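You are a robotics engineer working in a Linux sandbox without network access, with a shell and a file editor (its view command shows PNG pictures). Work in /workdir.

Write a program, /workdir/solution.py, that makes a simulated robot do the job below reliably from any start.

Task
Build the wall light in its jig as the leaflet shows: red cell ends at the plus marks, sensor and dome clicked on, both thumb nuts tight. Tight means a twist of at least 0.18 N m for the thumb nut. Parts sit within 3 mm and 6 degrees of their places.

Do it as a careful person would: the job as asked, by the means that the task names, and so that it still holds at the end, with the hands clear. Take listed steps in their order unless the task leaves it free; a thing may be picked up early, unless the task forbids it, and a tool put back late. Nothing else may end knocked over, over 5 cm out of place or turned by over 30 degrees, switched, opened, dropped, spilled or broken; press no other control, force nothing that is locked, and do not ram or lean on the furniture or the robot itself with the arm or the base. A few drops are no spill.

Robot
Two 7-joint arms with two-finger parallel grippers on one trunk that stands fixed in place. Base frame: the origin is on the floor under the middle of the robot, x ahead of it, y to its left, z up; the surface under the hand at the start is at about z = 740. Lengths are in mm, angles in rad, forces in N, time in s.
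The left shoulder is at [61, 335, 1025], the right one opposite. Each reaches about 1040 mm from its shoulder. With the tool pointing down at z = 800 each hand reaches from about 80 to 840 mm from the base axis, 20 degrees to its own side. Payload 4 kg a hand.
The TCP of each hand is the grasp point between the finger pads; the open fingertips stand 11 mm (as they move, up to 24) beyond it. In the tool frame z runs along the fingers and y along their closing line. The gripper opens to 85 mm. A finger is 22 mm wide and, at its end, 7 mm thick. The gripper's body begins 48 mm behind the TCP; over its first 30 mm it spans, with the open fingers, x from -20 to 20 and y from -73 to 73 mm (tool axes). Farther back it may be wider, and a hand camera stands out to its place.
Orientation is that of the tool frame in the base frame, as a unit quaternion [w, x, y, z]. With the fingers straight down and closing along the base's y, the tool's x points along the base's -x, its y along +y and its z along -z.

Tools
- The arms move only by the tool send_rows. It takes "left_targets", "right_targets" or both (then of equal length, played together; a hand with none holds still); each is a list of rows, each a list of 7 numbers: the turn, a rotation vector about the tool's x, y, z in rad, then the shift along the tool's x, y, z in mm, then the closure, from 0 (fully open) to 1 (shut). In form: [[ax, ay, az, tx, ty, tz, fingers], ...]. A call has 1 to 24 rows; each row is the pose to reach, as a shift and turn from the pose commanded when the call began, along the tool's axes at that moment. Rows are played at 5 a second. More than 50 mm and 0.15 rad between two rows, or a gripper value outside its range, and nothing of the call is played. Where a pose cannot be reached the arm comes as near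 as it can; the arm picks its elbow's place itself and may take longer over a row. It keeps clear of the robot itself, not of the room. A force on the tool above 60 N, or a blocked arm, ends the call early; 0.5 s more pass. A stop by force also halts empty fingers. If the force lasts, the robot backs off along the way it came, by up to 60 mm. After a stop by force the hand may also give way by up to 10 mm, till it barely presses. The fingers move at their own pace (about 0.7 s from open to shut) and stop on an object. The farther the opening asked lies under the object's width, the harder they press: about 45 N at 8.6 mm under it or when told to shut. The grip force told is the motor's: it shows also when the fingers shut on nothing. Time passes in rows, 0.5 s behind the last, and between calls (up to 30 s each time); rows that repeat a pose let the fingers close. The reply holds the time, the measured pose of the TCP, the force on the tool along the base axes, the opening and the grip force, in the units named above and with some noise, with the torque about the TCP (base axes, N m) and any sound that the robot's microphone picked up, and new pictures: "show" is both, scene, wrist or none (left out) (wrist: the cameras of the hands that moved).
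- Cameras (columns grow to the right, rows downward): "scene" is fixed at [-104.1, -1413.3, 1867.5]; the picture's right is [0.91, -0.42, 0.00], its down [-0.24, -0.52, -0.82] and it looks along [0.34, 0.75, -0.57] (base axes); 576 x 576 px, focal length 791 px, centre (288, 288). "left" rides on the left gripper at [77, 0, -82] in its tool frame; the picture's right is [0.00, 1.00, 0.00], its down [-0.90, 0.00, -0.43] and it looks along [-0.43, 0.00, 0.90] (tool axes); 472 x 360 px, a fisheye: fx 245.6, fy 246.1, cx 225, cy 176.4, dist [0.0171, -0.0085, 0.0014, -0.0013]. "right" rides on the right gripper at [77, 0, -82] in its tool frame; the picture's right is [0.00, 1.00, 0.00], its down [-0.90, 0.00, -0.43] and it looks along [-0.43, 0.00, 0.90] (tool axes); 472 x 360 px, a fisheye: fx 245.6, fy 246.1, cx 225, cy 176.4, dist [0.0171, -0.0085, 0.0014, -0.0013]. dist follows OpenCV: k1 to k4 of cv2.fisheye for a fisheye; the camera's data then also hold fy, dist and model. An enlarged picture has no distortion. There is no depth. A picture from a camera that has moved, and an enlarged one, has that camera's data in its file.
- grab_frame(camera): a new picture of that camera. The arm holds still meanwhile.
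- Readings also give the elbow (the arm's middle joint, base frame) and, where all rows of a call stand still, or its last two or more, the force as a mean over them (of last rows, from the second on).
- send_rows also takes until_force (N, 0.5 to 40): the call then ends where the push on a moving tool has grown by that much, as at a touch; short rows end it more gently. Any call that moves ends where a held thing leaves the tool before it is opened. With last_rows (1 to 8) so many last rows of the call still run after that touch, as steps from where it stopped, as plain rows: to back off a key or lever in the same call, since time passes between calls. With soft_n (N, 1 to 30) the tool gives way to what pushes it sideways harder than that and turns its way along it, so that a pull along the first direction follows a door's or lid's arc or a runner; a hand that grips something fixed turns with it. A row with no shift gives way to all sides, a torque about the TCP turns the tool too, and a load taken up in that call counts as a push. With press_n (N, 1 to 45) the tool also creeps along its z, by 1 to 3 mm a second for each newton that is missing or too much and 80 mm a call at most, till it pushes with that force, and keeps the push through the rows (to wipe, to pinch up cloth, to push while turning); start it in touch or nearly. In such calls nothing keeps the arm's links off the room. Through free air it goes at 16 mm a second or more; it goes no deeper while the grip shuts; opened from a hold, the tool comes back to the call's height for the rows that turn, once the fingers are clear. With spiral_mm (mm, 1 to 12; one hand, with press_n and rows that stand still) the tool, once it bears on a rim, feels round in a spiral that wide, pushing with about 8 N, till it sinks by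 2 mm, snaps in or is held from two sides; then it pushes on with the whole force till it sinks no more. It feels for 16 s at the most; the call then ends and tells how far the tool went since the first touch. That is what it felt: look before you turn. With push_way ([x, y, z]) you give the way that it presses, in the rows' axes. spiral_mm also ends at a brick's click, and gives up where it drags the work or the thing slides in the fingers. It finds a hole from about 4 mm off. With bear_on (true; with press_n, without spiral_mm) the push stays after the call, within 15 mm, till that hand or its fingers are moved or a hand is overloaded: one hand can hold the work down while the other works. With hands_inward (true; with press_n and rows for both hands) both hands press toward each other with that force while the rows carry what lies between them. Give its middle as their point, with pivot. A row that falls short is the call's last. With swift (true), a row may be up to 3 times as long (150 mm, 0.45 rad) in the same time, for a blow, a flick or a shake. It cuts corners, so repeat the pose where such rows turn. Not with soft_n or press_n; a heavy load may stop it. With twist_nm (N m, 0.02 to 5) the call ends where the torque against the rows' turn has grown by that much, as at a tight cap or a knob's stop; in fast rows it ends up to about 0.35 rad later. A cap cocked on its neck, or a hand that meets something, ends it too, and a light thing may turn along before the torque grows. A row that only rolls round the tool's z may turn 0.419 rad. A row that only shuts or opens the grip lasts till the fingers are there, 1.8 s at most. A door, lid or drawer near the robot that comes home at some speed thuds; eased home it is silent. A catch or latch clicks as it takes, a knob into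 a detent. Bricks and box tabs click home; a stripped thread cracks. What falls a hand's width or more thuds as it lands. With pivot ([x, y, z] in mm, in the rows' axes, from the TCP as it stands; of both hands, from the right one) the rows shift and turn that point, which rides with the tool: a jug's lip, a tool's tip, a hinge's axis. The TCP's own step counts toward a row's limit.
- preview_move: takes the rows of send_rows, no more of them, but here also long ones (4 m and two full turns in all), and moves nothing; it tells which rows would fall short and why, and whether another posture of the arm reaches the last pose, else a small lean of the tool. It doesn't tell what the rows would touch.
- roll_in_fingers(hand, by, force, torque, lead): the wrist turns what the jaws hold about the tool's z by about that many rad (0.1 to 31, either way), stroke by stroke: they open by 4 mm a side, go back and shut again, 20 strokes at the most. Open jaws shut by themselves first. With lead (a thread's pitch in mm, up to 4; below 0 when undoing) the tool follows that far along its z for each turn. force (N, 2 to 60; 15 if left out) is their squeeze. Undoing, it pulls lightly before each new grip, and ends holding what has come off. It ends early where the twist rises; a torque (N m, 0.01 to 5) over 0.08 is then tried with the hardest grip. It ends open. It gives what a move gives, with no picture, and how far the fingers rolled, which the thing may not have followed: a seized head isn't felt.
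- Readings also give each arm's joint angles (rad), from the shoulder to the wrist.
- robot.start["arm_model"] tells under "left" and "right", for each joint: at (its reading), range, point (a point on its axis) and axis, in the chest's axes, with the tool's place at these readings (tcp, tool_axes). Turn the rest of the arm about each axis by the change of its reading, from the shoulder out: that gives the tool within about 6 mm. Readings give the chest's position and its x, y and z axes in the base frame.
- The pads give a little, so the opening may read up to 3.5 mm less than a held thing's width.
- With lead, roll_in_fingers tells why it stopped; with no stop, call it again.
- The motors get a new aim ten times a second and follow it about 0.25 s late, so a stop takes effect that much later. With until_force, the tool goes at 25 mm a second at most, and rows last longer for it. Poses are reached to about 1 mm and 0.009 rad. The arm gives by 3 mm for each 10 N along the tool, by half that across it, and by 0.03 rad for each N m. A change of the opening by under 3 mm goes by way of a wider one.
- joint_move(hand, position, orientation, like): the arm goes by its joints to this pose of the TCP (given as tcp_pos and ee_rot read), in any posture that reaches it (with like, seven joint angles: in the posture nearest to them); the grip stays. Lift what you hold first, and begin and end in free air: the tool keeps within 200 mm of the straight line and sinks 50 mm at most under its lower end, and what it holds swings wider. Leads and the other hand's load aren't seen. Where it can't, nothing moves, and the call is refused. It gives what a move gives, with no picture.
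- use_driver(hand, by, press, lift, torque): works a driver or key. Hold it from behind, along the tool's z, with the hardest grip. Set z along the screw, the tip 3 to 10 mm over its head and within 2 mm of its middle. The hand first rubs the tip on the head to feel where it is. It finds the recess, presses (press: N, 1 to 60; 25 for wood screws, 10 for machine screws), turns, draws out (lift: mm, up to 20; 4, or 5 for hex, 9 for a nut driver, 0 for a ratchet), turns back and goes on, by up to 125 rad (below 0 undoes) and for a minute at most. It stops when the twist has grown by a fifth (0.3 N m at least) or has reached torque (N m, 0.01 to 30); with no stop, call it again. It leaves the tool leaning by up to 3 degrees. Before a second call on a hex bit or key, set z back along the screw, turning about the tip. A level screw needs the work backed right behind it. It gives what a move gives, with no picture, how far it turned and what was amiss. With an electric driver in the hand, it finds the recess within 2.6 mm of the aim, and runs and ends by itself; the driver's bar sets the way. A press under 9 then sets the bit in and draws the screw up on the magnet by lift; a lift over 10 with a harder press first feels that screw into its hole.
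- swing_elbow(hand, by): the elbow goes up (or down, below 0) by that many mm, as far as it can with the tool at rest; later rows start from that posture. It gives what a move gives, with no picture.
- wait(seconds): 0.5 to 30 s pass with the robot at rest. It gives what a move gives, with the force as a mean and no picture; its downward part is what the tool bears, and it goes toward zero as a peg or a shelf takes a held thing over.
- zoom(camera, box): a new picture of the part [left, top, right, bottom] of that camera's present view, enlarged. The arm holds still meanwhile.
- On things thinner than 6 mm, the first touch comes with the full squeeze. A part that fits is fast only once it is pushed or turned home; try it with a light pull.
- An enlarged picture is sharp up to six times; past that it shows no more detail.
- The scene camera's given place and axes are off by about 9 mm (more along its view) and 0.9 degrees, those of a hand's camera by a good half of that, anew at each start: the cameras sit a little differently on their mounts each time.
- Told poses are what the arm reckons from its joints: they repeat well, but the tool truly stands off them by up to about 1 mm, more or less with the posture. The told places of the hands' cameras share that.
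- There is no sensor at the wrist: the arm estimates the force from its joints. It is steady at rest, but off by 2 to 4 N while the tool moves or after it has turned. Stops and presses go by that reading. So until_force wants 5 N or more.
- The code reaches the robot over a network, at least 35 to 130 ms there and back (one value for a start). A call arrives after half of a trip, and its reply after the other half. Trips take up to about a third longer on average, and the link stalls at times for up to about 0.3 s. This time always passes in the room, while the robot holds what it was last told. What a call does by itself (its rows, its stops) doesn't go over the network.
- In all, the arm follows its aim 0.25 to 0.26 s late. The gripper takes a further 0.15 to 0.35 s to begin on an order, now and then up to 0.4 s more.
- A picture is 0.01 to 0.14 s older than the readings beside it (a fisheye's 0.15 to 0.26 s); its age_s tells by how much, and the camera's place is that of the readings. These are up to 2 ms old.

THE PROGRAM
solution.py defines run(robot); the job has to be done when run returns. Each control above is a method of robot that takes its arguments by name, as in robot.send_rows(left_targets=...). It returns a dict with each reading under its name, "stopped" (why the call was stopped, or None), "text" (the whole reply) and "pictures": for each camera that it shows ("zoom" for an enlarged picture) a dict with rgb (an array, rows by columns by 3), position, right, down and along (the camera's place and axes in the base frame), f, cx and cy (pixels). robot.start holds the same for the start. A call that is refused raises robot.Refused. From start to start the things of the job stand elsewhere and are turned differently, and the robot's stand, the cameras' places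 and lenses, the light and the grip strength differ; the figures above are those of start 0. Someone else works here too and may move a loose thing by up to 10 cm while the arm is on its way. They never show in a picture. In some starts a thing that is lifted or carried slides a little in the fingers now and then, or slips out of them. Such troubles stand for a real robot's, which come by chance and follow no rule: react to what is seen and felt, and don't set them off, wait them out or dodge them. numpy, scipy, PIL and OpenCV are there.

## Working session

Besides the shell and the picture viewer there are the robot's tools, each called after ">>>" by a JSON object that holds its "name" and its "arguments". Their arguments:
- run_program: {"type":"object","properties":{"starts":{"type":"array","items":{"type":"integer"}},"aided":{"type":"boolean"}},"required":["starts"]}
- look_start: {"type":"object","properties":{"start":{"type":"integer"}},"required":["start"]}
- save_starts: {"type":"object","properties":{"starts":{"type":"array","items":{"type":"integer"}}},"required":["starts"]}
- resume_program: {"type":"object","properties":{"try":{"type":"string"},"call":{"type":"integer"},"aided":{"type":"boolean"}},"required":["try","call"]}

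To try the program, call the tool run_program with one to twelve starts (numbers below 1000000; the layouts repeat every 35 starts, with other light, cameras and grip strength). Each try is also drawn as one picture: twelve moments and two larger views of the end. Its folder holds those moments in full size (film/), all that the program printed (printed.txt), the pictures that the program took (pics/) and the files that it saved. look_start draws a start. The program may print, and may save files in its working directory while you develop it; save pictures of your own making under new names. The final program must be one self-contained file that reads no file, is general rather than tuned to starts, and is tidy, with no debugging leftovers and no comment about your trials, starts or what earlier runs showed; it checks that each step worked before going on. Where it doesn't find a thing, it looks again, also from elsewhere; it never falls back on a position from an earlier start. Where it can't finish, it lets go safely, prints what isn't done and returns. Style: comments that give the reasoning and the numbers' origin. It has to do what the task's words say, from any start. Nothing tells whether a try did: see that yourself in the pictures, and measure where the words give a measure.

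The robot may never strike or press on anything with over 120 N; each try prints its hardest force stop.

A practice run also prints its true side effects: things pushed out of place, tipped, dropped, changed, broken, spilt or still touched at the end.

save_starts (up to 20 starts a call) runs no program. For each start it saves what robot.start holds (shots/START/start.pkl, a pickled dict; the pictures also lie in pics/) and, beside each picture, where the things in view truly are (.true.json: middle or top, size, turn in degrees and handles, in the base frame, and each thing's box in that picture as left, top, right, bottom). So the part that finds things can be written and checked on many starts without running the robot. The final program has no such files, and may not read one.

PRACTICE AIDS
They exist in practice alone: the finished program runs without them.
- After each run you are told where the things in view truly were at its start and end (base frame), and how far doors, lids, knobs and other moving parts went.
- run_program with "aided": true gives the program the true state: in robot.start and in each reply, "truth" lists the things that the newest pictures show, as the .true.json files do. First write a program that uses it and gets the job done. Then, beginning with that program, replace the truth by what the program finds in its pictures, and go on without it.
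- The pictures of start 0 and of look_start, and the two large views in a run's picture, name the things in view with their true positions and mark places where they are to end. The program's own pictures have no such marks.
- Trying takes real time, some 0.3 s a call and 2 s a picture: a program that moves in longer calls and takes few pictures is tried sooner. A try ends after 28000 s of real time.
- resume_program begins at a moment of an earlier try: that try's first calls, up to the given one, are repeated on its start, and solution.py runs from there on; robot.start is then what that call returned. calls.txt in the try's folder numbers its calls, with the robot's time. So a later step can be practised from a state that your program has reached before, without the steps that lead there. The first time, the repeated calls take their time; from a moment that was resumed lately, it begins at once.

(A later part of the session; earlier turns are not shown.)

```bash
cd /workdir; cat src/08_job.py
```

```text
# ----------------------------------------------------------------------------------------- the job

class Step(typing.NamedTuple):
    """A part, and where it sits on its carrier. `clicks` is how many parts are clicked on once it is."""
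    kind: Kind
    carrier: Kind
    x: float
    z: float
    clicks: int = 0


STEPS = [Step(CASE, JIG, 0, 0),
         Step(BOARD, CASE, 104.8, 4), *[Step(CELL, CASE, x, 4) for x in BAYS],
         Step(STRIP, CASE, 0, 25),
         Step(SENSOR, STRIP, 0, 1.6, 1),
         *[Step(CUP, STRIP, x, 1.6) for x in sorted(LEDS)],
         *[Step(LENS, STRIP, x, 9.6) for x in (-65, 65)],
         Step(HOOD, STRIP, 0, -13),
         Step(DOME, HOOD, 0, 37, 2), *[Step(NUT, HOOD, x, 37) for x in STUDS]]
PITCH = 0.8  # of an M5 thread


class Job(Bench):
    def __init__(self, robot):
        super().__init__(robot)
        self.done, self.tight = {}, set()
        self.trail = []  # where the part in hand has been
        self.disturbed = False  # whether something may have fallen on the lamp

    def seat(self, step):
        return self.carrier(step.carrier).pose @ flat(step.x, 0, step.z)

    def sits(self, thing, step):
        """Whether a thing is in its seat, with a margin to the 3 mm and 6 degrees asked, and fast if it has to be."""
        if thing.kind is not step.kind or self.call.clicks < step.clicks or step.kind is NUT and step not in self.tight:
            return False
        off = inv(nearest_alike(step.kind, self.seat(step), thing.pose)) @ thing.pose
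        play = 5 if step.kind.radius > 100 else 2.5  # a long part shows less exactly, but it only goes down where it fits
        return norm(off[:2, 3]) < play and abs(off[2, 3]) < 2.5 and norm(turn_of(off)) < 0.085

    # ---- taking a part

    def free_spot(self, thing):
        """Poses on an empty bit of the mat in front of the jig, which both arms reach with ease."""
        kind, jig = thing.kind, self.carrier(JIG)
        yaws = (np.pi / 2, -np.pi / 2) if kind.radius > 100 else np.arange(12) * np.pi / 6
        spots = Chart((340, -160), np.array((jig.middle[0] - 100, 140)), 10).points(self.table).reshape(-1, 3)
        outline = np.concatenate([apply(flat(yaw=yaw), kind.shape.edges[::15, 0]) for yaw in yaws])[:, :2]
        others = cKDTree(np.concatenate([other.points[:, :2] for other in self.fixed + self.loose if other is not thing]))
        room = others.query(spots[:, None, :2] + outline)[0].min(1)
        spot = spots[np.argmax(np.minimum(room, 50) - norm(spots - thing.middle, axis=1) / 50 - abs(spots[:, 1]) / 40)]
        return [flat(*spot, yaw) for yaw in yaws]

    def easiest(self, things, step):
        """(cost, one of these things, how to take it, where to put it down if it can't go straight to the seat)."""
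        options = [(np.inf, None, None, None)]
        for stop_over in (False, True):
            for thing in things:
                if stop_over:
                    seats = self.free_spot(thing)
                elif thing.kind is step.kind and not tipped(thing.pose):
                    seats = alike(step.kind, self.seat(step))
                else:
                    continue
                spot = seats[0][:3, 3]
                plan = plan_grip(self.arms, thing, self.relief(thing.middle, thing), seats, self.relief(spot, thing), stop_over)
                if plan:
                    doubt, detour = 10 * ramp(thing.score, 1.6, 1.2), 6 + 100 * (norm(spot - thing.middle) < 40)
                    options.append((plan.cost + doubt + detour * stop_over, thing, plan, seats if stop_over else None))
            if any(option[0] < (8 if step.kind.radius < 100 else 30) for option in options):
                break
        return min(options, key=lambda option: option[0])

    def choose(self, step):
        """The next move. What has fallen on the jig comes first, and so does what leaves the fingers no room."""
        strays = [thing for thing in self.loose
                  if self.carrier(JIG).covers(thing.middle) or thing.kind is step.kind and tipped(thing.pose)]
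        things = sorted(strays, key=lambda thing: thing.points[:, 2].max())[-1:]
        best = _, first, plan, _ = self.easiest(things or [thing for thing in self.loose if thing.kind is step.kind], step)
        if first and self.relief(first.middle, first).crowding(plan.hand, plan.opening) > 15:
            fingers = apply(plan.hand, hand_points(round(plan.opening))[0])
            near = [thing for thing in self.loose if thing is not first and any(thing.covers(point, 2) for point in fingers)]
            best = min(best, self.easiest(near, step), key=lambda option: option[0])
        return best[1:]

    def inspect(self, thing, plan):
        """Look at a thing from above its grip. True if it lies as planned."""
        arm, kind = plan.arm, thing.kind
        planned = thing.pose = plan.hand @ plan.hold.held
        view, level = arm.zoom(thing.points, 14), tilt_of(planned) < 0.03 and kind is not CELL
        turn = np.pi / kind.ways if kind in (BOARD, SENSOR) else 6 / kind.radius * bool(kind.ways)  # unsure from afar
        if level or kind is CELL:  # a cell may lie askew on its rack
            spread, spans = (9, 9, 2, 0.003, 0.003, turn) if level else (9, 9, 4, 0, 0.1, turn), (10, 10, 0, 0, 0, turn)
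        else:
            spread, spans = (2, 2, 2, 0.03, 0.03, 0.03), (3, 3, 3, 0, 0, 0)
        at, support = self.measure(view, thing, spread, spans)
        if kind.radius > 100:
            thing.pose = fit_lengthwise([arm.frame()], kind.shape, at, self.covers(thing))[0]
            at, support = self.measure(view, thing, (1, *spread[1:]), (2, 2, 0, 0, 0, 0.01))
        if support < SHOWS * clarity(kind, at) or not right_colour([view], kind, at):
            self.mistaken.append(Thing(kind, planned))
            raise Failed(f'the {kind.name} is not where it was seen')
        thing.pose, thing.score = view.at_height(at, planned[2, 3]) if level else at, 2.5
        return norm(apply(thing.pose, kind.corners) - apply(planned, kind.corners), axis=1).max() < 7

    def reach_for(self, thing, plan):
        arm, hand = plan.arm, thing.pose @ inv(plan.hold.held)
        if not close(arm.aim, hand, np.inf, 0.1):
            arm.move(raised(hand, HOVER - 15))
        if all(arm.lower(hand, 9) > 3 for _ in range(2)):  # far out, the force reading alone may stop it once
            arm.shunned.append(hand)
            raise Failed(f'the fingers met something above the {thing.kind.name}')
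        return hand

    def rake(self, thing, plan):
        """Draw a lens sideways: toward the hand, or away from the jig if it lies upside down."""
        arm, hand = plan.arm, self.reach_for(thing, plan)
        toward = thing.middle - self.carrier(JIG).middle if rolled_over(plan.hold.held) else -hand[:3, 2]
        way = unit(thing.pose[:3, 1] * (1, 1, 0) * (thing.pose[:2, 1] @ toward[:2]))
        arm.play([pose(way * distance) @ hand for distance in range(5, 60, 5)], until_force=8)
        thing.pose = pose(way * ((arm.pose - hand)[:3, 3] @ way - 5)) @ thing.pose  # the fingers began 5 mm behind it
        arm.move(pose(5 * UP - 6 * way) @ arm.aim)
        arm.let_go()

    def pick(self, thing, plan):
        arm, kind, hold = plan.arm, thing.kind, plan.hold
        hand = self.reach_for(thing, plan)
        arm.set_opening(hold.grip.width - 9)  # the full squeeze
        if abs(arm.width - hold.grip.width) > 4.5:
            arm.shunned.append(hand)
            raise Failed(f'the fingers closed to {arm.width:.0f} mm where the {kind.name} was')
        stray = inv(arm.pose) @ hand
        thing.pose = arm.pose @ flat(y=-stray[1, 3]) @ stray @ hold.held  # the fingers centre it
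        if not tipped(thing.pose):
            view = arm.zoom(thing.points, 6)
            spread = (2, 0.5, 1, 0.01 * (kind is not CELL), 0.005, 0.03 * bool(kind.ways))
            at, support = self.measure(view, thing, spread, (5, 1, 0, 0, 0, 0) if hold.proper else (9, 5, 0, 0, 0, 5 / kind.radius))
            if support < 0.5 * SHOWS:  # it is dark between the fingers
                raise Failed(f'the {kind.name} does not show between the fingers as it should')
            thing.pose = view.at_height(at, thing.pose[2, 3])
        arm.load, arm.held = thing, inv(arm.pose) @ thing.pose

    def carry(self, arm, goal, descend=True):
        """Take the load to a goal, or to as low above it as is safe from all sides."""
        poses = plan_carry(arm, goal, self.relief(arm.pose[:3, 3] / 2 + goal[:3, 3] / 2, arm.load, 700))
        if descend or poses[-1][2, 3] < goal[2, 3]:
            poses += plumb(poses[-1], goal[2, 3])
        try:
            arm.go(poses)
        finally:
            reached = np.argmin([norm(at[:3, 3] - arm.pose[:3, 3]) for at in poses])
            self.trail += [(at @ arm.held)[:3, 3] for at in poses[:reached + 1]]
            arm.load.pose = arm.pose @ arm.held

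    def hand_over(self, giver):
        """Pass a part that has rolled over to the other hand, which takes it from its top. Gives that arm."""
        taker, = (arm for arm in self.arms if arm is not giver)
        thing, grip = giver.load, GRIPS[giver.load.kind]
        held = holds(thing.kind)[0].held @ flat(grip.slide * np.sign(inv(giver.held)[0, 3]))
        angle, yaw = (np.pi - tilt_of(giver.held)) / 2, 0 if grip.slide else np.pi / 4  # side by side, or else crosswise

        def facing(arm, share):
            """From pointing down (0) to pointing at the spot where the hands meet (1)."""
            spot = 400, arm.sign * 150 * (1 - share) - 60, self.table + 150
            return hand_pose(spot, yaw, (-arm.sign * share * angle, 0, 0)) @ flat(z=-65 * share)

        def lean(arm, end):
            now = norm(lean_and_yaw(arm.aim)[0]) / angle
            for share in np.linspace(now, end, int(abs(end - now) * angle / 0.45) + 2)[1:]:  # in stages, to keep the elbow up
                arm.lift_elbow(50)
                arm.go(arm.line(arm.aim, facing(arm, share), 20, 0.12))
        self.carry(giver, facing(giver, 0))
        taker.asked = grip.width + 18
        self.travel(taker, facing(taker, 0))
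        try:
            for arm in (taker, giver):
                lean(arm, 1)
            goal = pose((giver.pose @ giver.held - taker.aim @ held)[:3, 3]) @ taker.aim
            taker.move(goal @ flat(z=-55))
            taker.play(taker.line(taker.aim, goal, 5, 0.1) + [goal], until_force=9)
            taker.set_opening(grip.width - 9)
            if abs(taker.width - grip.width) < 2:
                giver.load, taker.load, taker.held = None, thing, held
        finally:
            for arm in sorted(self.arms, key=lambda arm: arm.load is not None):
                if not arm.load or arm.empty:
                    arm.load = None
                    arm.set_opening(grip.width + 12)
                arm.move(arm.aim @ flat(z=-55))
            for arm in self.arms:
                lean(arm, 0)
        if not taker.load:
            raise Failed(f'the {taker.side} hand did not get hold of the {thing.kind.name}')
        self.park(giver)
        return taker

    def put_down(self, arm, spots):
        """Set the load on the mat. True if it stands on its foot then."""
        thing, spot = arm.load, spots[0][:3, 3]
        if rolled_over(arm.held):
            arm = self.hand_over(arm)
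        _, hand = plan_setting(arm, thing.kind, arm.held, arm.width, arm.pose, spots, self.relief(spot, thing))
        self.carry(arm, raised(hand, 20))
        arm.lower(hand, 6, past=1)
        thing.pose = hand @ arm.held
        arm.let_go()
        if tilt_of(thing.pose) > 0.6:  # with less it falls back
            return False
        thing.pose = flat(*thing.pose[:2, 3], self.table, yaw_of(thing.pose))
        return True

    # ---- seating a part

    def see_seat(self, view, step, part):
        """Measure a step's carrier, which has a little play on its own seat. Gives the view's error, as `register` does."""
        error, carrier = self.register(view, self.seat(step)[:3, 3], part), self.carrier(step.carrier)
        for below in (below for below in self.done if below.kind is step.carrier):
            middle = nearest_alike(below.kind, self.seat(below), carrier.pose)
            at, support = fit([view], below.kind.shape, middle, (0.7, 0.7, 0.3, 0, 0, 0.004), (1.3, 1.3, 0, 0, 0, 0), self.covers(carrier))
            if support > 0.6 * SHOWS:
                carrier.pose = raised(at, middle[2, 3] - at[2, 3])
        return error

    def aim(self, arm, step):
        """Bring the part near its seat and measure both from one spot, so that the errors of arm and camera
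        cancel. Gives the hand's pose that seats the part."""
        thing, kind, seat = arm.load, step.kind, self.seat(step)
        _, hand = plan_setting(arm, kind, arm.held, arm.width, arm.pose, alike(kind, seat), self.relief(seat[:3, 3], thing))
        above = raised(hand, GRIPS[kind].entry + 20)
        spot = apply(seat, [(x, y, 0) for x in np.linspace(-1, 1, 15) * (kind.radius + 10) for y in (-27, 27)])
        if kind.radius > 40:  # a long part would hide its seat, so it is held to one side
            sides = [flat((100 if kind is HOOD else 85) * side, -kind.radius / 3 * np.sign(hand[1, 0])) @ above for side in BOTH]
            self.carry(arm, min(sides, key=lambda at: arm.strain(at) + abs(at[0, 3] - arm.pose[0, 3]) / 100), False)
            views = [arm.zoom(thing.points, 8), arm.zoom(spot, 15)]
        else:
            self.carry(arm, above)
            views = [arm.zoom(np.r_[thing.points, spot], 4)]
        self.check_hold(arm, views[0], 8)
        error, seat = self.see_seat(views[-1], step, thing), self.seat(step)
        if kind is NUT:  # the stud has play in the hood's hole
            seat = fit(views, STUD.shape, seat, (0.7, 0.7, 0, 0, 0, 0), (1.5, 1.5, 0, 0, 0, 0), [(NUT.shape, thing.pose)])[0]
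        return nearest_alike(kind, views[-1].at_height(error @ seat, seat[2, 3]), thing.pose) @ inv(arm.held)

    def check_hold(self, arm, view, doubt):
        """Measure the part in the hand, whose ends may have slid by `doubt` mm. Its depth and pitch show poorly,
        so they are kept unless it clearly has."""
        thing, kind = arm.load, arm.load.kind
        roll, turn = kind is not CELL, 0.03 * bool(kind.ways)
        thing.pose = arm.pose @ arm.held @ flat(yaw=0 if kind.ways else yaw_of(inv(arm.held)))
        kept, support = self.measure(view, thing, (1, 0.5, 1, 0.005 * roll, 0.005, turn), None)
        # It can only slide along the pads and swivel between them.
        order = [0, 1, 2, 3, 4, 5] if abs(thing.pose[:3, 1] @ arm.pose[:3, 1]) > 0.7 else [1, 0, 2, 4, 3, 5]
        slid, better = self.measure(view, thing, np.take((5, 1, 5, 0.05 * roll, 0.2, turn), order),
                                    np.take((10, 1, 7, 0, doubt / (kind.radius + 15), 0), order))
        if max(support, better) < 0.8 * SHOWS:
            raise Failed(f'the {kind.name} does not show in the hand as it should')
        height = np.clip(thing.pose[2, 3], kept[2, 3] - 0.8, kept[2, 3] + 0.8)  # its size tells its depth to 0.4 mm
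        margin = 0.1 + norm((slid - kept)[:3, 3]) / 60  # after a long slide, the old pose would hardly fit at all
        thing.pose = slid if better > support + margin else view.at_height(kept, height)
        arm.held = inv(arm.pose) @ thing.pose

    def insert(self, arm, step, hand, radius):
        """Lower the part into its seat. Where it catches on a rim, lift it a little and try round about,
        first along the camera's view, where the aim is least sure."""
        arm.move(raised(hand, arm.aim[2, 3] - hand[2, 3]))
        ring = apply(flat(yaw=yaw_of(hand)), disc(2 * radius, 0, n=6))[[3, 0, 2, 5, 4, 1]]
        goals = [hand, hand] + [pose(shift) @ hand for shift in ring]
        goals += [hand @ flat(yaw=side * radius / step.kind.radius) for side in BOTH if step.kind.ways]
        gap = None
        for k, goal in enumerate(goals):
            # A nut slides down the stud's tip to 5 mm above the hood. For the rest, rims leave gaps of over
            # 3 mm, and a small gap that stays whichever way the part is shifted is the arm's own error.
            allowed = 7.5 if step.kind is NUT else min(1.7 + 0.4 * k, 3.3)
            if gap and step.kind is STRIP:  # it has 0.5 mm of play on the studs' shanks: slide it over their shoulders
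                arm.play(arm.line(raised(arm.aim, -1.5), raised(goal, gap - 1.5), 0.5, 0.004))
            elif gap:
                arm.move(raised(goal, gap + 2.5))
            gap = arm.lower(goal, 9 if step.clicks else 7, past=5 if step.clicks else 2)
            if step.kind is NUT and gap < allowed:  # on the very edge of the tip it dips and springs back
                gap = arm.lower(goal, 7)
            if self.call.clicks < step.clicks and gap < allowed:  # it is in, so it is safe to press harder
                gap = arm.lower(goal, 18, past=10)
            if arm.empty or (self.call.clicks >= step.clicks if step.clicks else gap < allowed):
                return True
        # A part that caught at one end has swivelled in the fingers: lift it well clear, and see how it hangs.
        arm.go(plumb(arm.aim, hand[2, 3] + 1.5 * GRIPS[step.kind].entry + 15, 10))
        arm.load.pose = arm.pose @ arm.held
        self.check_hold(arm, arm.zoom(arm.load.points, 20), 8 + GRIPS[step.kind].entry / 2)
        return False

    def screw(self, arm, step):
        """Run the nut down till it is tight, which takes some 38 rad. Then add a margin, as far as the pads hold."""
        arm.load = None  # from here on it must not be lifted: the lamp would come with it
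        self.tight.discard(step)
        height = arm.pose[2, 3]
        for _ in range(6):
            if arm.pose[2, 3] > height + 1:  # with each new grip the fingers may creep up the nut
                arm.lower(raised(arm.aim, height - arm.pose[2, 3]), 7)
            why = arm.roll(31, torque=0.21, lead=PITCH)
            if 'twist' in why:
                arm.roll(0.4, torque=0.3)
                self.tight.add(step)
                return
            if 'nothing' in why:
                break
        raise Failed(f"the nut did not come tight: {why or 'it turns on and on'}")

    def look_at_seat(self, arm, thing, step):
        """Measure a part and its carrier in one close-up. True if the part shows there."""
        kind, thing.pose = step.kind, nearest_alike(step.kind, self.seat(step), thing.pose)
        view = arm.zoom(thing.points, 18)
        self.see_seat(view, step, thing)
        spread = (2, 2, 1, 0.03 * (kind is not CELL), 0.03, 0.05 * bool(kind.ways))
        across = 1 if kind is LENS else 3  # the strip's dark edge, 3 mm beside a lens's own, would be taken for it
        thing.pose, support = self.measure(view, thing, spread, (3, across, 1, 0, 0, 0))
        return support > SHOWS

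    def place(self, arm, step):
        thing, seat = arm.load, self.seat(step)
        if step.kind is NUT and close(thing.pose, seat, 8, np.inf):  # it is on its thread, and may be cocked
            arm.load = None
            arm.roll(-np.pi)
        elif not any(self.insert(arm, step, self.aim(arm, step), radius) for radius in (0.8, 1.6)):
            raise Failed(f'the {step.kind.name} does not go into its seat')
        self.trail.append(seat[:3, 3])
        thing.pose = arm.pose @ arm.held
        if step.kind is NUT and not (arm.load and arm.empty):
            self.screw(arm, step)
            thing.pose = self.seat(step)
        arm.let_go()
        if not self.look_at_seat(arm, thing, step):
            raise Failed(f'the {step.kind.name} does not show in its seat')

    # ---- mishaps

    def recover(self, arm, thing):
        """Set down what is still in the hand, and look anew at where and how the part lies."""
        self.disturbed |= any(self.carrier(JIG).covers(spot, thing.kind.radius) for spot in self.trail)
        if arm.load and not arm.empty:
            with contextlib.suppress(Failed):
                self.put_down(arm, self.free_spot(thing))
        if arm.load and not arm.empty:
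            arm.lower(raised(arm.aim, self.table - thing.points[:, 2].min()), 6)
        arm.let_go()
        self.find_again(thing, self.trail)

    def find_again(self, thing, trail):
        self.loose.remove(thing)
        self.search_for(thing.kind, trail)

    def undo(self, step):
        """Count a part as loose again, with all that lies on it."""
        thing = self.done[step]
        for other in STEPS[STEPS.index(step):]:
            upper = self.done.get(other)
            if upper and (upper.covers(thing.middle) or thing.covers(upper.middle)):
                if other in self.tight or self.call.clicks >= other.clicks > 0:
                    raise Stuck(f'the {step.kind.name} is out of place, and the {other.kind.name} is already fast')
                self.fixed.remove(upper)
                self.loose.append(self.done.pop(other))

    def review(self):
        """After a fall on the lamp, see whether the parts that lie open are still in their seats."""
        self.disturbed = False
        for step, thing in list(self.done.items()):
            above = [self.done[other] for other in STEPS[STEPS.index(step) + 1:] if other in self.done]
            if step.kind in (BOARD, CELL, CUP, LENS) and not any(other.covers(thing.middle) for other in above):
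                if not (self.look_at_seat(self.look_down(thing.middle), thing, step) and self.sits(thing, step)):
                    print(f'A {step.kind.name} has left its seat.')
                    self.undo(step)
                    self.find_again(thing, [thing.middle])

    def attempt(self, step):
        """Move one thing, toward getting this step done."""
        if self.disturbed and not any(self.carrier(JIG).covers(thing.middle) for thing in self.loose):
            self.review()
            return
        thing, plan, spots = self.choose(step)
        if not thing:
            self.loose = [thing for thing in self.loose if thing.kind is not step.kind]
            self.search_for(step.kind, [])
            return
        self.clear_of(plan.arm)
        plan.arm.asked, self.trail = plan.opening, [thing.middle]
        self.travel(plan.arm, raised(plan.hand, HOVER))
        try:
            if not self.inspect(thing, plan):
                return
            if plan.hold.grip is RAKE:
                self.rake(thing, plan)
                return
            self.pick(thing, plan)
            if not spots:
                self.place(plan.arm, step)
            elif not self.put_down(plan.arm, spots):
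                self.find_again(thing, [thing.middle])
        except Failed as trouble:
            print(f'Trying again: {trouble}.')
            self.recover(next((arm for arm in self.arms if arm.load), plan.arm), thing)

    def next_step(self):
        for step in STEPS:
            if step in self.done and self.call.clicks < step.clicks:
                print(f'The {step.kind.name} has popped off.')
                self.undo(step)
            if step not in self.done:
                thing = next((thing for thing in self.loose if self.sits(thing, step)), None)
                if not thing:
                    return step
                self.loose.remove(thing)
                self.fixed.append(thing)
                self.done[step] = thing
        return None

    def build(self):
        self.survey()
        tries = dict.fromkeys(STEPS, 0)
        while step := self.next_step():
            tries[step] += 1
            if tries[step] > 14:
                raise Stuck(f'the {step.kind.name} would not go in place')
            try:
                self.attempt(step)
            except Failed as trouble:
                print(f'Trying again: {trouble}.')

    def withdraw(self):
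        for arm in self.arms:
            with contextlib.suppress(Failed, Stuck):
                if arm.load:
                    self.put_down(arm, self.free_spot(arm.load))
            with contextlib.suppress(Failed):
                self.park(arm)


def run(robot):
    job = Job(robot)
    try:
        job.build()
        print('The wall light is built.')
    except (Failed, Stuck) as trouble:
        print(f'Giving up: {trouble}. Not done:', ', '.join(step.kind.name for step in STEPS if step not in job.done))
    job.withdraw()
```

```bash
cd /workdir; ls runs/054_start148 | head -20; sed -n 233,246p runs/054_start148/calls.txt | cut -c1-260; cat dev/hook.py | head -120
```

```text
calls.txt
film
film.png
log.pkl
out.txt
pics
printed.txt
solution.py
233 428.0 s zoom
234 433.4 s send_rows
235 433.6 s zoom
236 434.7 s send_rows
237 437.3 s send_rows
238 439.4 s send_rows
239 440.2 s send_rows
240 442.1 s send_rows
241 443.5 s send_rows
242 444.5 s send_rows
243 446.0 s send_rows
244 448.2 s send_rows
245 449.2 s send_rows
246 450.8 s send_rows
# ======== development logging (not part of the final program)
import pickle as _pk, time as _time, traceback as _tb, builtins as _bi, os as _os
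np.set_printoptions(suppress=True, precision=2, linewidth=220)
_out = open('out.txt', 'w'); _V = []; _F = []; _N = [0, 0.0]; _R = []
def _say(*a): _bi.print(f'[{_N[0]} {_N[1]:.0f}]', *a, file=_out, flush=True)
def print(*a): _say('PRINT', *a)
def _six(T): return f'{T[:3,3].round(2)} {(turn_of(T)*1000).round().astype(int)}'
class _Robot:
    def __init__(s, r): s._r = r; s.start = r.start; s.Refused = r.Refused
    def __getattr__(s, n):
        f = getattr(s._r, n)
        def g(**k):
            _N[0] += 1; r = f(**k); _R.append((n, k, r)); _N[1] = r.get('time', _N[1]) or _N[1]
            ex = [l for l in r['text'].split('\n') if l and not l.startswith(('time', 'left_', 'right_', 'chest', 'left joints allow', 'right joints allow'))]
            if ex and n not in ('zoom', 'grab_frame') and not k.get('show'): _say('   >', n, {a: b for a, b in k.items() if 'targets' not in a and a != 'push_way'}, ' / '.join(ex)[:400])
            return r
        return g
def _wrap(obj, name, after=None, before=None):
    f = obj[name] if isinstance(obj, dict) else getattr(obj, name, None)
    if f is None: return
    def g(*a, **k):
        b = before(*a, **k) if before else None
        r = f(*a, **k)
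        if after: after(r, b, *a, **k)
        return r
    obj.__setitem__(name, g) if isinstance(obj, dict) else setattr(obj, name, g)
def _view(v, b, arm, pic): v.id = len(_V); _V.append(dict(pic=pic, hand=v.hand, width=v.width, mount=arm.mount, side=arm.side, call=_N[0]))
_wrap(Arm, 'view', _view)
def _state(job): return [(t.kind.name, t.pose, t in job.fixed) for t in job.fixed + job.loose]
def _meas(r, g, job, view, thing, spread, spans=None):
    _F.append(dict(view=view.id, kind=thing.kind.name, guess=g, at=r[0], match=r[1], spread=spread, spans=spans, others=[(t.kind.name, t.pose) for t in job.fixed + job.loose if t is not thing]))
    _say(f'  fit#{len(_F)-1} v{view.id} {thing.kind.name} m={r[1]:.2f} d={_six(inv(g) @ r[0])} z={r[0][2,3]:.1f}')
_wrap(Job, 'measure', _meas, lambda job, view, thing, *a, **k: thing.pose)
_wrap(Job, 'pick', lambda r, b, job, t, p: _say(f'  gripped w={p.arm.width} dheld={_six(inv(p.hold.held) @ p.arm.held)} F={p.arm.force}'))
_wrap(Job, 'inspect', None, lambda job, t, p: _say(f'PICK {t.kind.name} {t.middle.round()} tilt={np.degrees(tilt_of(t.pose)):.0f} {p.arm.side} cost={p.cost:.1f} open={p.opening:.0f} lean={np.degrees(lean_and_yaw(inv(p.hold.held))[0]).round()} yaw={np.degrees(lean_and_yaw(p.hand)[1]):.0f}'))
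_wrap(Job, 'survey', lambda r, b, job: (_say('SURVEY', round(job.table, 1), ' '.join(f'{t.kind.name.split()[-1]}({t.middle[0]:.0f},{t.middle[1]:.0f}){t.score:.1f}' for t in job.fixed + job.loose))))
_wrap(Arm, 'lower', lambda r, b, arm, goal, *a, **k: _say(f'  lowered err={(arm.pose[:3,3]-goal[:3,3]).round(1)} {(turn_of(arm.pose @ inv(goal))*1000).round().astype(int)} F={arm.force}'))
_wrap(Arm, 'roll', lambda r, b, arm, *a, **k: _say(f'  rolled d={(arm.pose[:3,3]-b).round(1)} F={arm.force} T={_R[-1][2][arm.side+"_torque"]}'), lambda arm, *a, **k: arm.pose[:3, 3])
_wrap(Job, 'insert', lambda r, b, job, arm, step, *a: _say(f'INSERT {step.kind.name} ok={r} calls={_N[0]-b}'), lambda *a: _N[0])
_wrap(Job, 'check_hold', lambda r, b, job, arm, *a: _say(f'  hold d={_six(inv(nearest_alike(arm.load.kind, b, arm.held)) @ arm.held)}'), lambda job, arm, *a: arm.held)
_wrap(Job, 'put_down', None, lambda job, arm, spots: _say('PUTDOWN', spots[0][:3, 3].round()))
_wrap(Job, 'look_at_seat', lambda r, b, job, arm, t, step: _say(f'SEAT {t.kind.name} shows={r} sits={job.sits(t, step)} off={_six(inv(nearest_alike(t.kind, job.seat(step), t.pose)) @ t.pose)}'))
_X = []
def _exam(r, b, job, kind, spot):
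    _X.append(dict(views=[len(_V) - 2, len(_V) - 1], kind=kind.name, spot=spot, things=_state(job), table=job.table, at=r and r.pose, truth=_R[-1][2].get('truth')))
    _say(f'EXAMINE#{len(_X)-1} v{len(_V)-1} {kind.name} {spot.round()} ->', r and f'{r.middle.round(1)} tilt={np.degrees(tilt_of(r.pose)):.0f} m={r.score-1:.2f}', f'cpu={_time.process_time()-b:.0f}')
_wrap(Job, 'examine', _exam, lambda *a: _time.process_time())
_S = {}; _ALL = list(STEPS)
def _snap(job, step, *a):
    k = _ALL.index(step); things = job.fixed + job.loose
    _say(f'STEP {k} {step.kind.name}')
    _S[_N[0]] = dict(things=_state(job), scores=[t.score for t in things], done={_ALL.index(s): things.index(t) for s, t in job.done.items()}, clicks=job.call.clicks, tight=[_ALL.index(s) for s in job.tight], arms=[(a.mount, a.asked) for a in job.arms], table=job.table, room=job.room_map, foreign=job.foreign)
_wrap(Job, 'attempt', None, _snap)
_wrap(Arm, 'lift_elbow', lambda r, b, arm, *a: _N[0] > b[0] and _say('  elbow', b[1], '->', arm.elbow), lambda arm, *a: (_N[0], arm.elbow))
RESUME = None  # (run, call number in out.txt)
def _restore(job, snap):
    kinds = {k.name: k for k in KIT}
    job.table, job.room_map, job.call.clicks, job.tight = snap['table'], snap['room'], snap['clicks'], {_ALL[k] for k in snap['tight']}
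    job.foreign = snap.get('foreign', job.foreign)
    for a, s in zip(job.arms, snap['arms']): a.mount, a.asked = s
    for (n, p, fx), sc in zip(snap['things'], snap['scores']): (job.fixed if fx else job.loose).append(Thing(kinds[n], p, sc))
    job.done = {_ALL[k]: job.fixed[i] for k, i in snap['done'].items()}
_run = run
def run(robot):
    t0 = _time.time()
    try:
        if RESUME:
            Job.survey = lambda job: _restore(job, _pk.load(open(f'/workdir/runs/{RESUME[0]}/log.pkl', 'rb'))['snaps'][RESUME[1]])
        _run(_Robot(robot))
    except Exception:
        _say(_tb.format_exc())
    finally:
        _say('END real', round(_time.time() - t0), 'cpu', round(_time.process_time())); _pk.dump(dict(views=_V, fits=_F, snaps=_S, calls=_R, start=robot.start, exams=_X), open('log.pkl', 'wb'))
_wrap(Job, 'register', lambda r, b, job, v, spot, part: _say(f'  reg v{v.id} err={(apply(r, spot) - spot).round(1)} {yaw_of(r)*1000:.0f} m={_LAST[0]:.2f}'))
_LAST = [0]
_wrap(globals(), 'fit', lambda r, b, *a, **k: _LAST.__setitem__(0, r[1]))
_wrap(Job, 'see_seat', lambda r, b, job, v, step, part: _say(f'  carrier d={_six(inv(b) @ job.seat(step))} m={_LAST[0]:.2f}'), lambda job, v, step, part: job.seat(step))
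```

```bash
cd /workdir; cat src/05_arm.py; sed -n 1,80p src/06_plan.py
```

```text
# -------------------------------------------------------------------------------------------- arms

class Failed(Exception):
    """A move didn't work out, and is worth another try; the message says what was seen or felt."""


class Stuck(Exception):
    """The job can't go on."""


DOWN = pose(turn=(np.pi, 0, 0))  # fingers down, the camera toward +x
UPPER_ARM, FOREARM, HAND = 420.8, 314.4, 309.5  # between the joints of robot.start["arm_model"]
ELBOW_ROOM = 470  # to either side; the bench's side wall may be as near as 570
HUNTING = np.diag([0.5, 0.5, 0.6, 0.002, 0.002, 0.004]) ** 2  # how the tool strays about its aim


def hand_pose(position, yaw, lean=(0, 0, 0)):
    return pose(position, lean) @ flat(yaw=yaw) @ DOWN


def lean_and_yaw(hand):
    lean = swing(-UP, hand[:3, 2])
    return lean, yaw_of(pose(turn=-lean) @ hand)


def plumb(start, z, step=28):
    """Poses straight up or down to a height."""
    rise = z - start[2, 3]
    return [raised(start, height) for height in np.linspace(0, rise, int(np.ceil(abs(rise) / step)) + 1)[1:]]


class Link:
    """Calls the robot and listens to every reply: a part snaps as it clicks on, and pops as it comes off."""

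    def __init__(self, robot):
        self.robot, self.clicks = robot, 0

    def __call__(self, control, **arguments):
        try:
            reply = getattr(self.robot, control)(**arguments)
        except self.robot.Refused as refusal:
            raise Failed(f'{control} was refused: {refusal}') from refusal
        for sound in re.findall('snap|pop', str(reply.get('heard'))):
            self.clicks = max(self.clicks + (1 if sound == 'snap' else -1), 0)
        return reply


class Arm:
    """One arm with its gripper and camera. `pose` is the measured pose and `aim` the commanded one;
    `load` is the thing in its fingers and `held` that thing's pose in the tool frame."""

    def __init__(self, call, start, side):
        self.call, self.side = call, side
        self.sign = 1 if side == 'left' else -1
        self.shoulder = np.add(start['chest position'], start['arm_model'][side]['point'][1])
        self.note(start)
        self.aim, self.doubt, self.asked = self.pose, HUNTING.copy(), min(self.width, 85)
        self.load, self.held, self.shunned = None, None, []
        picture = start['pictures'].get(side) or call('grab_frame', camera=side)['pictures'][side]
        axes = Rotation.from_matrix(np.array([picture['right'], picture['down'], picture['along']]).T)
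        self.mount = inv(self.pose) @ pose(picture['position'], axes.as_matrix())
        self.first_view = self.view(picture)

    def note(self, reply):
        def read(name):
            return np.array(reply[f'{self.side}_{name}'], float)
        self.pose = pose(read('tcp_pos'), Rotation.from_quat(np.roll(read('ee_rot'), -1)).as_matrix())
        self.width, self.squeeze, self.force = float(read('width')), float(read('grip_force')), read('contact_force')
        self.joints, self.elbow = read('joint angles'), read('elbow')
        return reply

    def view(self, picture):
        return View(picture, self.pose, self.width, self.mount)

    def frame(self):
        return self.view(self.call('grab_frame', camera=self.side)['pictures'][self.side])

    def zoom(self, points, margin):
        """A close-up that holds the points with so many mm round them, as far as the camera sees them."""
        seen = apply(inv(self.pose @ self.mount), points)
        seen = seen[norm(seen, axis=1) < norm(seen, axis=1).min() + 45]  # of a long part, the near end will do
        size = np.array(self.first_view.rgb.shape[1::-1])
        uv = np.clip(self.first_view.pixels(seen), 0, size)
        half = np.ptp(uv, axis=0).max() / 2 + margin * self.first_view.focal[0] / norm(seen.mean(0))
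        half = int(np.clip(half, size[0] / 12, 140))  # past six times it shows no more
        middle = np.clip((uv.min(0) + uv.max(0)) / 2, half, size - half).astype(int)
        box = [*(middle - half).tolist(), *(middle + half).tolist()]
        return self.view(self.call('zoom', camera=self.side, box=box)['pictures']['zoom'])

    def bearing(self, hand):
        """The direction from the shoulder to the wrist. The last joint is at zero when the yaw equals it."""
        wrist = apply(hand, (0, 0, -HAND)) - self.shoulder
        return np.arctan2(wrist[1], wrist[0])

    def twist(self, hand):
        return wrap(lean_and_yaw(hand)[1] - self.bearing(hand))

    def strain(self, hand):
        """How awkward a pose is with the elbow up: 0 if easy, a few near the arm's limits, else infinite.
        Poses near one that has given trouble count as awkward too."""
        stretch, twist = self.stretch(hand[:3, 3], hand[:3, 2]), abs(self.twist(hand))
        if stretch == np.inf or twist > 2.95 or hand[2, 2] > -0.7:
            return np.inf
        across = -self.sign * hand[1, 3] - 0.5 * (hand[0, 3] - 350)  # toward the other arm at rest
        return (stretch + 2 * ramp(twist, 2.3, 2.95) + 2 * ramp(across, -100, 160) + 40 * ramp(across, 160, 220)
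                + 5 * sum(close(hand, other, 50, 0.25) for other in self.shunned))

    def stretch(self, places, pointing):
        """The part of the strain that is in shoulder, elbow and wrist, for a tool at these places."""
        wrist = places - HAND * pointing - self.shoulder
        span, elbow = norm(wrist, axis=-1), self.highest_elbow(wrist)
        forearm, forward = unit(wrist - elbow), (elbow[..., :2] * unit(wrist[..., :2])).sum(-1)
        bend = np.arccos(forearm @ pointing)
        onward = unit(forearm * (forearm * elbow).sum(-1, keepdims=True) - elbow) @ pointing  # bent the way the elbow is
        # A straight wrist or an upright upper arm is singular.
        possible = (span > 280) & (span < UPPER_ARM + FOREARM - 7) & (onward > 0.2) & (bend < 1.98) & (forward > 50)
        return np.where(possible, 3 * ramp(span, 700, 728) + 2 * ramp(bend, 1.8, 1.98) + 2 * ramp(onward, 0.43, 0.2)
                        + 4 * ramp(forward, 130, 50), np.inf)

    @staticmethod
    def highest_elbow(wrist):
        along, span = unit(wrist), norm(wrist, axis=-1, keepdims=True)
        out = np.minimum((UPPER_ARM ** 2 - FOREARM ** 2 + span ** 2) / (2 * span), UPPER_ARM)
        return out * along + np.sqrt(UPPER_ARM ** 2 - out ** 2) * unit(UP - along[..., 2:] * along)

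    def rows(self, poses):
        steps = [inv(self.aim) @ at for at in poses]
        return [[*turn_of(step).tolist(), *step[:3, 3].tolist(), float(1 - self.asked / 85)] for step in steps]

    def follow(self, reply, goal, unsure=0.0):
        """Rows count from the commanded pose, which no reading tells. It is kept by dead reckoning and drawn
        toward the readings by a Kalman filter; `unsure` is how far, in mm, the call may have shifted it."""
        self.note(reply)
        back = inv(goal) @ self.aim
        carry = np.kron(np.eye(2), back[:3, :3])
        carry[:3, 3:] = np.cross(back[:3, 3], back[:3, :3], axis=0)
        off = inv(goal) @ self.pose
        off = np.r_[off[:3, 3], turn_of(off)]
        surprise = np.where(off ** 2 > 16 * np.diag(HUNTING), 4 * abs(off), 0)
        doubt = carry @ self.doubt @ carry.T + np.diag(surprise + np.repeat([0.05 + unsure, 0.0002], 3)) ** 2
        gain = doubt @ inv(doubt + HUNTING * (9 if unsure else 1))
        self.aim, self.doubt = goal @ nudge(gain @ off), doubt - gain @ doubt
        return reply

    def play(self, poses, **how):
        for k in range(0, len(poses), 24):
            part = poses[k:k + 24]
            reply = self.note(self.call('send_rows', **{f'{self.side}_targets': self.rows(part)}, **how))
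            if "row's line" in reply['text']:  # a touch leaves the commanded pose on the line, as far as the tool got
                self.follow(reply, raised(part[-1], self.pose[2, 3] - part[-1][2, 3]))
            elif reply['stopped']:
                self.follow(reply, self.pose, 3.0)
            else:
                self.follow(reply, part[-1], 3.0 * ('short by' in reply['text']))
            if reply['stopped'] or self.load and self.empty:
                break
        return reply

    @property
    def empty(self):
        return self.width < self.asked + 3 or self.squeeze < 3

    def turning_to(self, goal):
        """The angle from the aim to a goal, the way round that the last joint's range allows, and a function
        that gives the pose at a position with a share of that turn done."""
        (lean, yaw), (new_lean, new_yaw) = lean_and_yaw(self.aim), lean_and_yaw(goal)
        change = wrap(new_yaw - yaw)
        if not close(self.aim, goal, 100, 0.2):
            wound = self.bearing(self.aim) - self.sign * self.joints[6]
            change = self.bearing(goal) + self.twist(goal) - wound - wrap(yaw - wound)
        return (abs(change) + norm(new_lean - lean),
                lambda position, share: hand_pose(position, yaw + share * change, lean + share * (new_lean - lean)))

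    def line(self, start, goal, step, turn):
        """Poses from a start, which is turned like the aim, to a goal, at most so far apart."""
        shift, (angle, turned) = goal[:3, 3] - start[:3, 3], self.turning_to(goal)
        count = int(max(norm(shift) / step, angle / turn)) + 1
        return [turned(start[:3, 3] + u * shift, u) for u in np.arange(1, count + 1) / count]

    def move(self, goal):
        self.play(self.line(self.aim, goal, 25, 0.1))

    def go(self, poses, **how):
        """Follow a long way through free air, and see that the hand arrives."""
        goal, poses, stopped = poses[-1], poses + poses[-1:], None
        while poses and not stopped:
            # The elbow follows half of the hand's way, and swings by up to 125 mm for each radian that the hand turns.
            swung = 125 * self.sign * (self.twist(self.aim) - np.array([self.twist(at) for at in poses]))
            out = swung + self.sign * (self.elbow[1] + (np.array(poses)[:, 1, 3] - self.aim[1, 3]) / 2)
            count = 1 + np.argmax(np.r_[(swung > 60) & (out > ELBOW_ROOM), True])
            stopped, poses = self.play(poses[:count], **how)['stopped'], poses[count:]
            if self.load and self.empty:
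                raise Failed(f'the {self.load.kind.name} left the fingers on the way')
            if not stopped:
                self.lift_elbow()
        if not stopped and not close(self.pose, goal, 6, 0.05) and close(self.pose, goal, 60, 1):
            self.move(goal)
        if not close(self.pose, goal, 12, 0.1):
            self.shunned.append(goal)
            raise Failed(f"the {self.side} arm did not arrive: {stopped or 'it fell short'}")

    def lift_elbow(self, slack=160):
        """Turning the hand swings the elbow aside, toward the wall or the other arm: bring it back up."""
        top = self.shoulder + self.highest_elbow(apply(self.pose, (0, 0, -HAND)) - self.shoulder)
        if norm(top - self.elbow) > slack or abs(self.elbow[1]) > max(abs(top[1]) + 50, ELBOW_ROOM - 50):
            with contextlib.suppress(Failed):
                self.note(self.call('swing_elbow', hand=self.side, by=float(top[2] - self.elbow[2] - 3)))

    @property
    def tangled(self):
        """Shoulder and wrist can be bent either way for the same pose; bent backward, their other joints run out."""
        return min(self.joints[[1, 5]]) < 0 or max(abs(self.joints[[0, 2, 4]])) > 2.9

    def untangle(self, goal):
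        self.note(self.call('joint_move', hand=self.side, position=goal[:3, 3].tolist(),
                            orientation=np.roll(Rotation.from_matrix(goal[:3, :3]).as_quat(), 1).tolist(),
                            like=[-0.8, 0.4, -0.6, 2, 0.3, 0.8, 0.3]))
        self.aim, self.doubt = self.pose, 9 * HUNTING

    def lower(self, goal, force, past=0.0):
        """Go down to a pose, and so far past it, slowly at the end, till something resists. Gives the gap left."""
        start = self.aim[2, 3] - goal[2, 3]
        heights = np.r_[np.arange(start - 2, 6, -4.8), np.arange(min(start, 5), -past, -2.5), -past, -past]
        if not self.play([raised(goal, height) for height in heights], until_force=force)['stopped']:
            self.aim[2, 3] = goal[2, 3] - past  # in touch the arm gives, so the reading says nothing of the aim
        return self.pose[2, 3] - goal[2, 3]

    def set_opening(self, width):
        self.asked = float(np.clip(width, 0, 85))
        self.play([self.aim])

    def let_go(self):
        """Open just enough to clear the part, since its neighbours are near, and back off."""
        self.load = None
        self.set_opening(self.width + 5)
        rise = plumb(self.aim, self.pose[2, 3] + 45, 16)
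        self.play(rise + rise[-1:])

    def roll(self, by, **how):
        """Turn the nut between the fingers; gives why it stopped, if it did."""
        reply = self.note(self.call('roll_in_fingers', hand=self.side, by=by, **how))
        self.aim, self.doubt, self.asked = self.pose, 9 * HUNTING, min(self.width, 85)
        return reply['stopped'] or ''


# ---------------------------------------------------------------------------------- choosing a grip

HOVER = 55  # a part is looked at from so far above the gripping pose
LEAN = 0.6  # with more lean than this the hand's camera would come down on the bench


@functools.cache
def hand_points(width):
    """Points on the fingers, and on the underside of the body, the camera and the box across from it."""
    inner, tip = width / 2, tip_reach(width)
    sections = [(0, 11, 7), (4, 11, 7), (8, 11, 13), (14, 11, 13), (22, 11, 13), (30, 11, 14), (37, 19.5, 22), (45, 19.5, 31)]
    fingers = [(x, side * (inner + y), tip - back) for back, half, thick in sections for side in BOTH
               for x in np.linspace(-half, half, 7) for y in np.linspace(0, thick, 4)]
    body = [(x, y, -48) for x in np.linspace(-20, 20, 5) for y in np.linspace(-1, 1, 13) * max(62, inner + 31)]
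    body += [(side * x, y, -64) for side in BOTH for x in range(35, 105, 11) for y in range(-24, 25, 12)]
    return np.array(fingers), np.array(body, float)


class Relief:
    """The heights of things round a spot, to tell how near a hand comes to them. `room` tells for points
    how far they are from the leaflet and the walls."""

    def __init__(self, things, spot, half, table, room):
        self.chart, self.table, self.room = Chart(spot[:2] - half, spot[:2] + half, 1), table, room
        self.heights = {0: np.full(self.chart.size, table, np.float32)}
        solids = [apply(thing.pose, solid[2]) for thing in things for solid in thing.kind.shape.solids]
        for corners in sorted(solids, key=lambda corners: corners[:, 2].max()):
            self.chart.fill(self.heights[0], corners, corners[:, 2].max())

    def clearance(self, points, margin):
        """How far each point is above all that lies within a margin of it."""
        if margin not in self.heights:
            ring = cv2.getStructuringElement(cv2.MORPH_ELLIPSE, (2 * margin + 1,) * 2)
            self.heights[margin] = cv2.dilate(self.heights[0], ring)
        return points[..., 2] - self.chart.read(self.heights[margin], points)

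    def crowding(self, hand, width):
        """0 with room to spare, a few when it gets tight, 30 or more where the hand would hit something."""
        fingers, body = (apply(hand, points) for points in hand_points(round(width)))
        fingers[:, 2] = np.maximum(fingers[:, 2], self.table)  # they may touch the mat
        depths = np.array([max(-self.clearance(fingers, margin).min(), 0) for margin in (0, 2, 6)])
        return (ramp(depths, 0, 1.5) @ (30, 3, 1) + depths[0] + 0.1 * depths[1]
                + 40 * (self.clearance(body, 6).min() < 5)
                + 40 * ramp(self.room(np.r_[fingers, body]).min(), 8, -25) ** 2)


def alike(kind, at):
    """The poses in which a thing looks the same."""
    count = kind.ways or 24
    return [at @ flat(yaw=2 * np.pi * k / count) for k in range(count)]


def nearest_alike(kind, at, other):
    yaw = yaw_of(inv(at) @ other)
    return at @ flat(yaw=yaw - wrap(yaw, 2 * np.pi / kind.ways) if kind.ways else yaw)


class Hold(typing.NamedTuple):
    """One way to hold a part."""
    cost: float
    grip: Grip
    held: np.ndarray  # the part's pose in the tool frame
    proper: bool  # whether the part can be seated this way


@functools.cache
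def holds(kind):
    """The ways to hold a part, the plainest first."""
    usual, found = GRIPS[kind], []

    def add(grip, cost, yaw, pitch, roll=0, spot=(0, 0), aside=0, beyond=None):
        at = flat(*spot, grip.middle, yaw) @ pose(turn=(0, pitch, 0)) @ pose(turn=(roll, 0, 0)) @ DOWN
        # Leaning lowers a corner of a fingertip, so the hand rises by as much.
        drop = 10 * abs(at[2, 0]) + (grip.width / 2 + 4) * abs(at[2, 1])
        beyond = (grip.middle - grip.tips - drop) / -at[2, 2] if beyond is None else beyond
        proper = grip in (usual, SOCKET) and abs(pitch) <= (0.01 if kind is NUT else LEAN)  # a nut turns about the tool's z
        hand = at @ flat(aside, 0, beyond - tip_reach(grip.width))
        body = apply(hand, hand_points(round(grip.width))[1])
        if not ((body > kind.corners.min(0) - 3) & (body < kind.corners.max(0) + 3)).all(1).any():
            found.append(Hold(cost, grip, inv(hand), proper))
```

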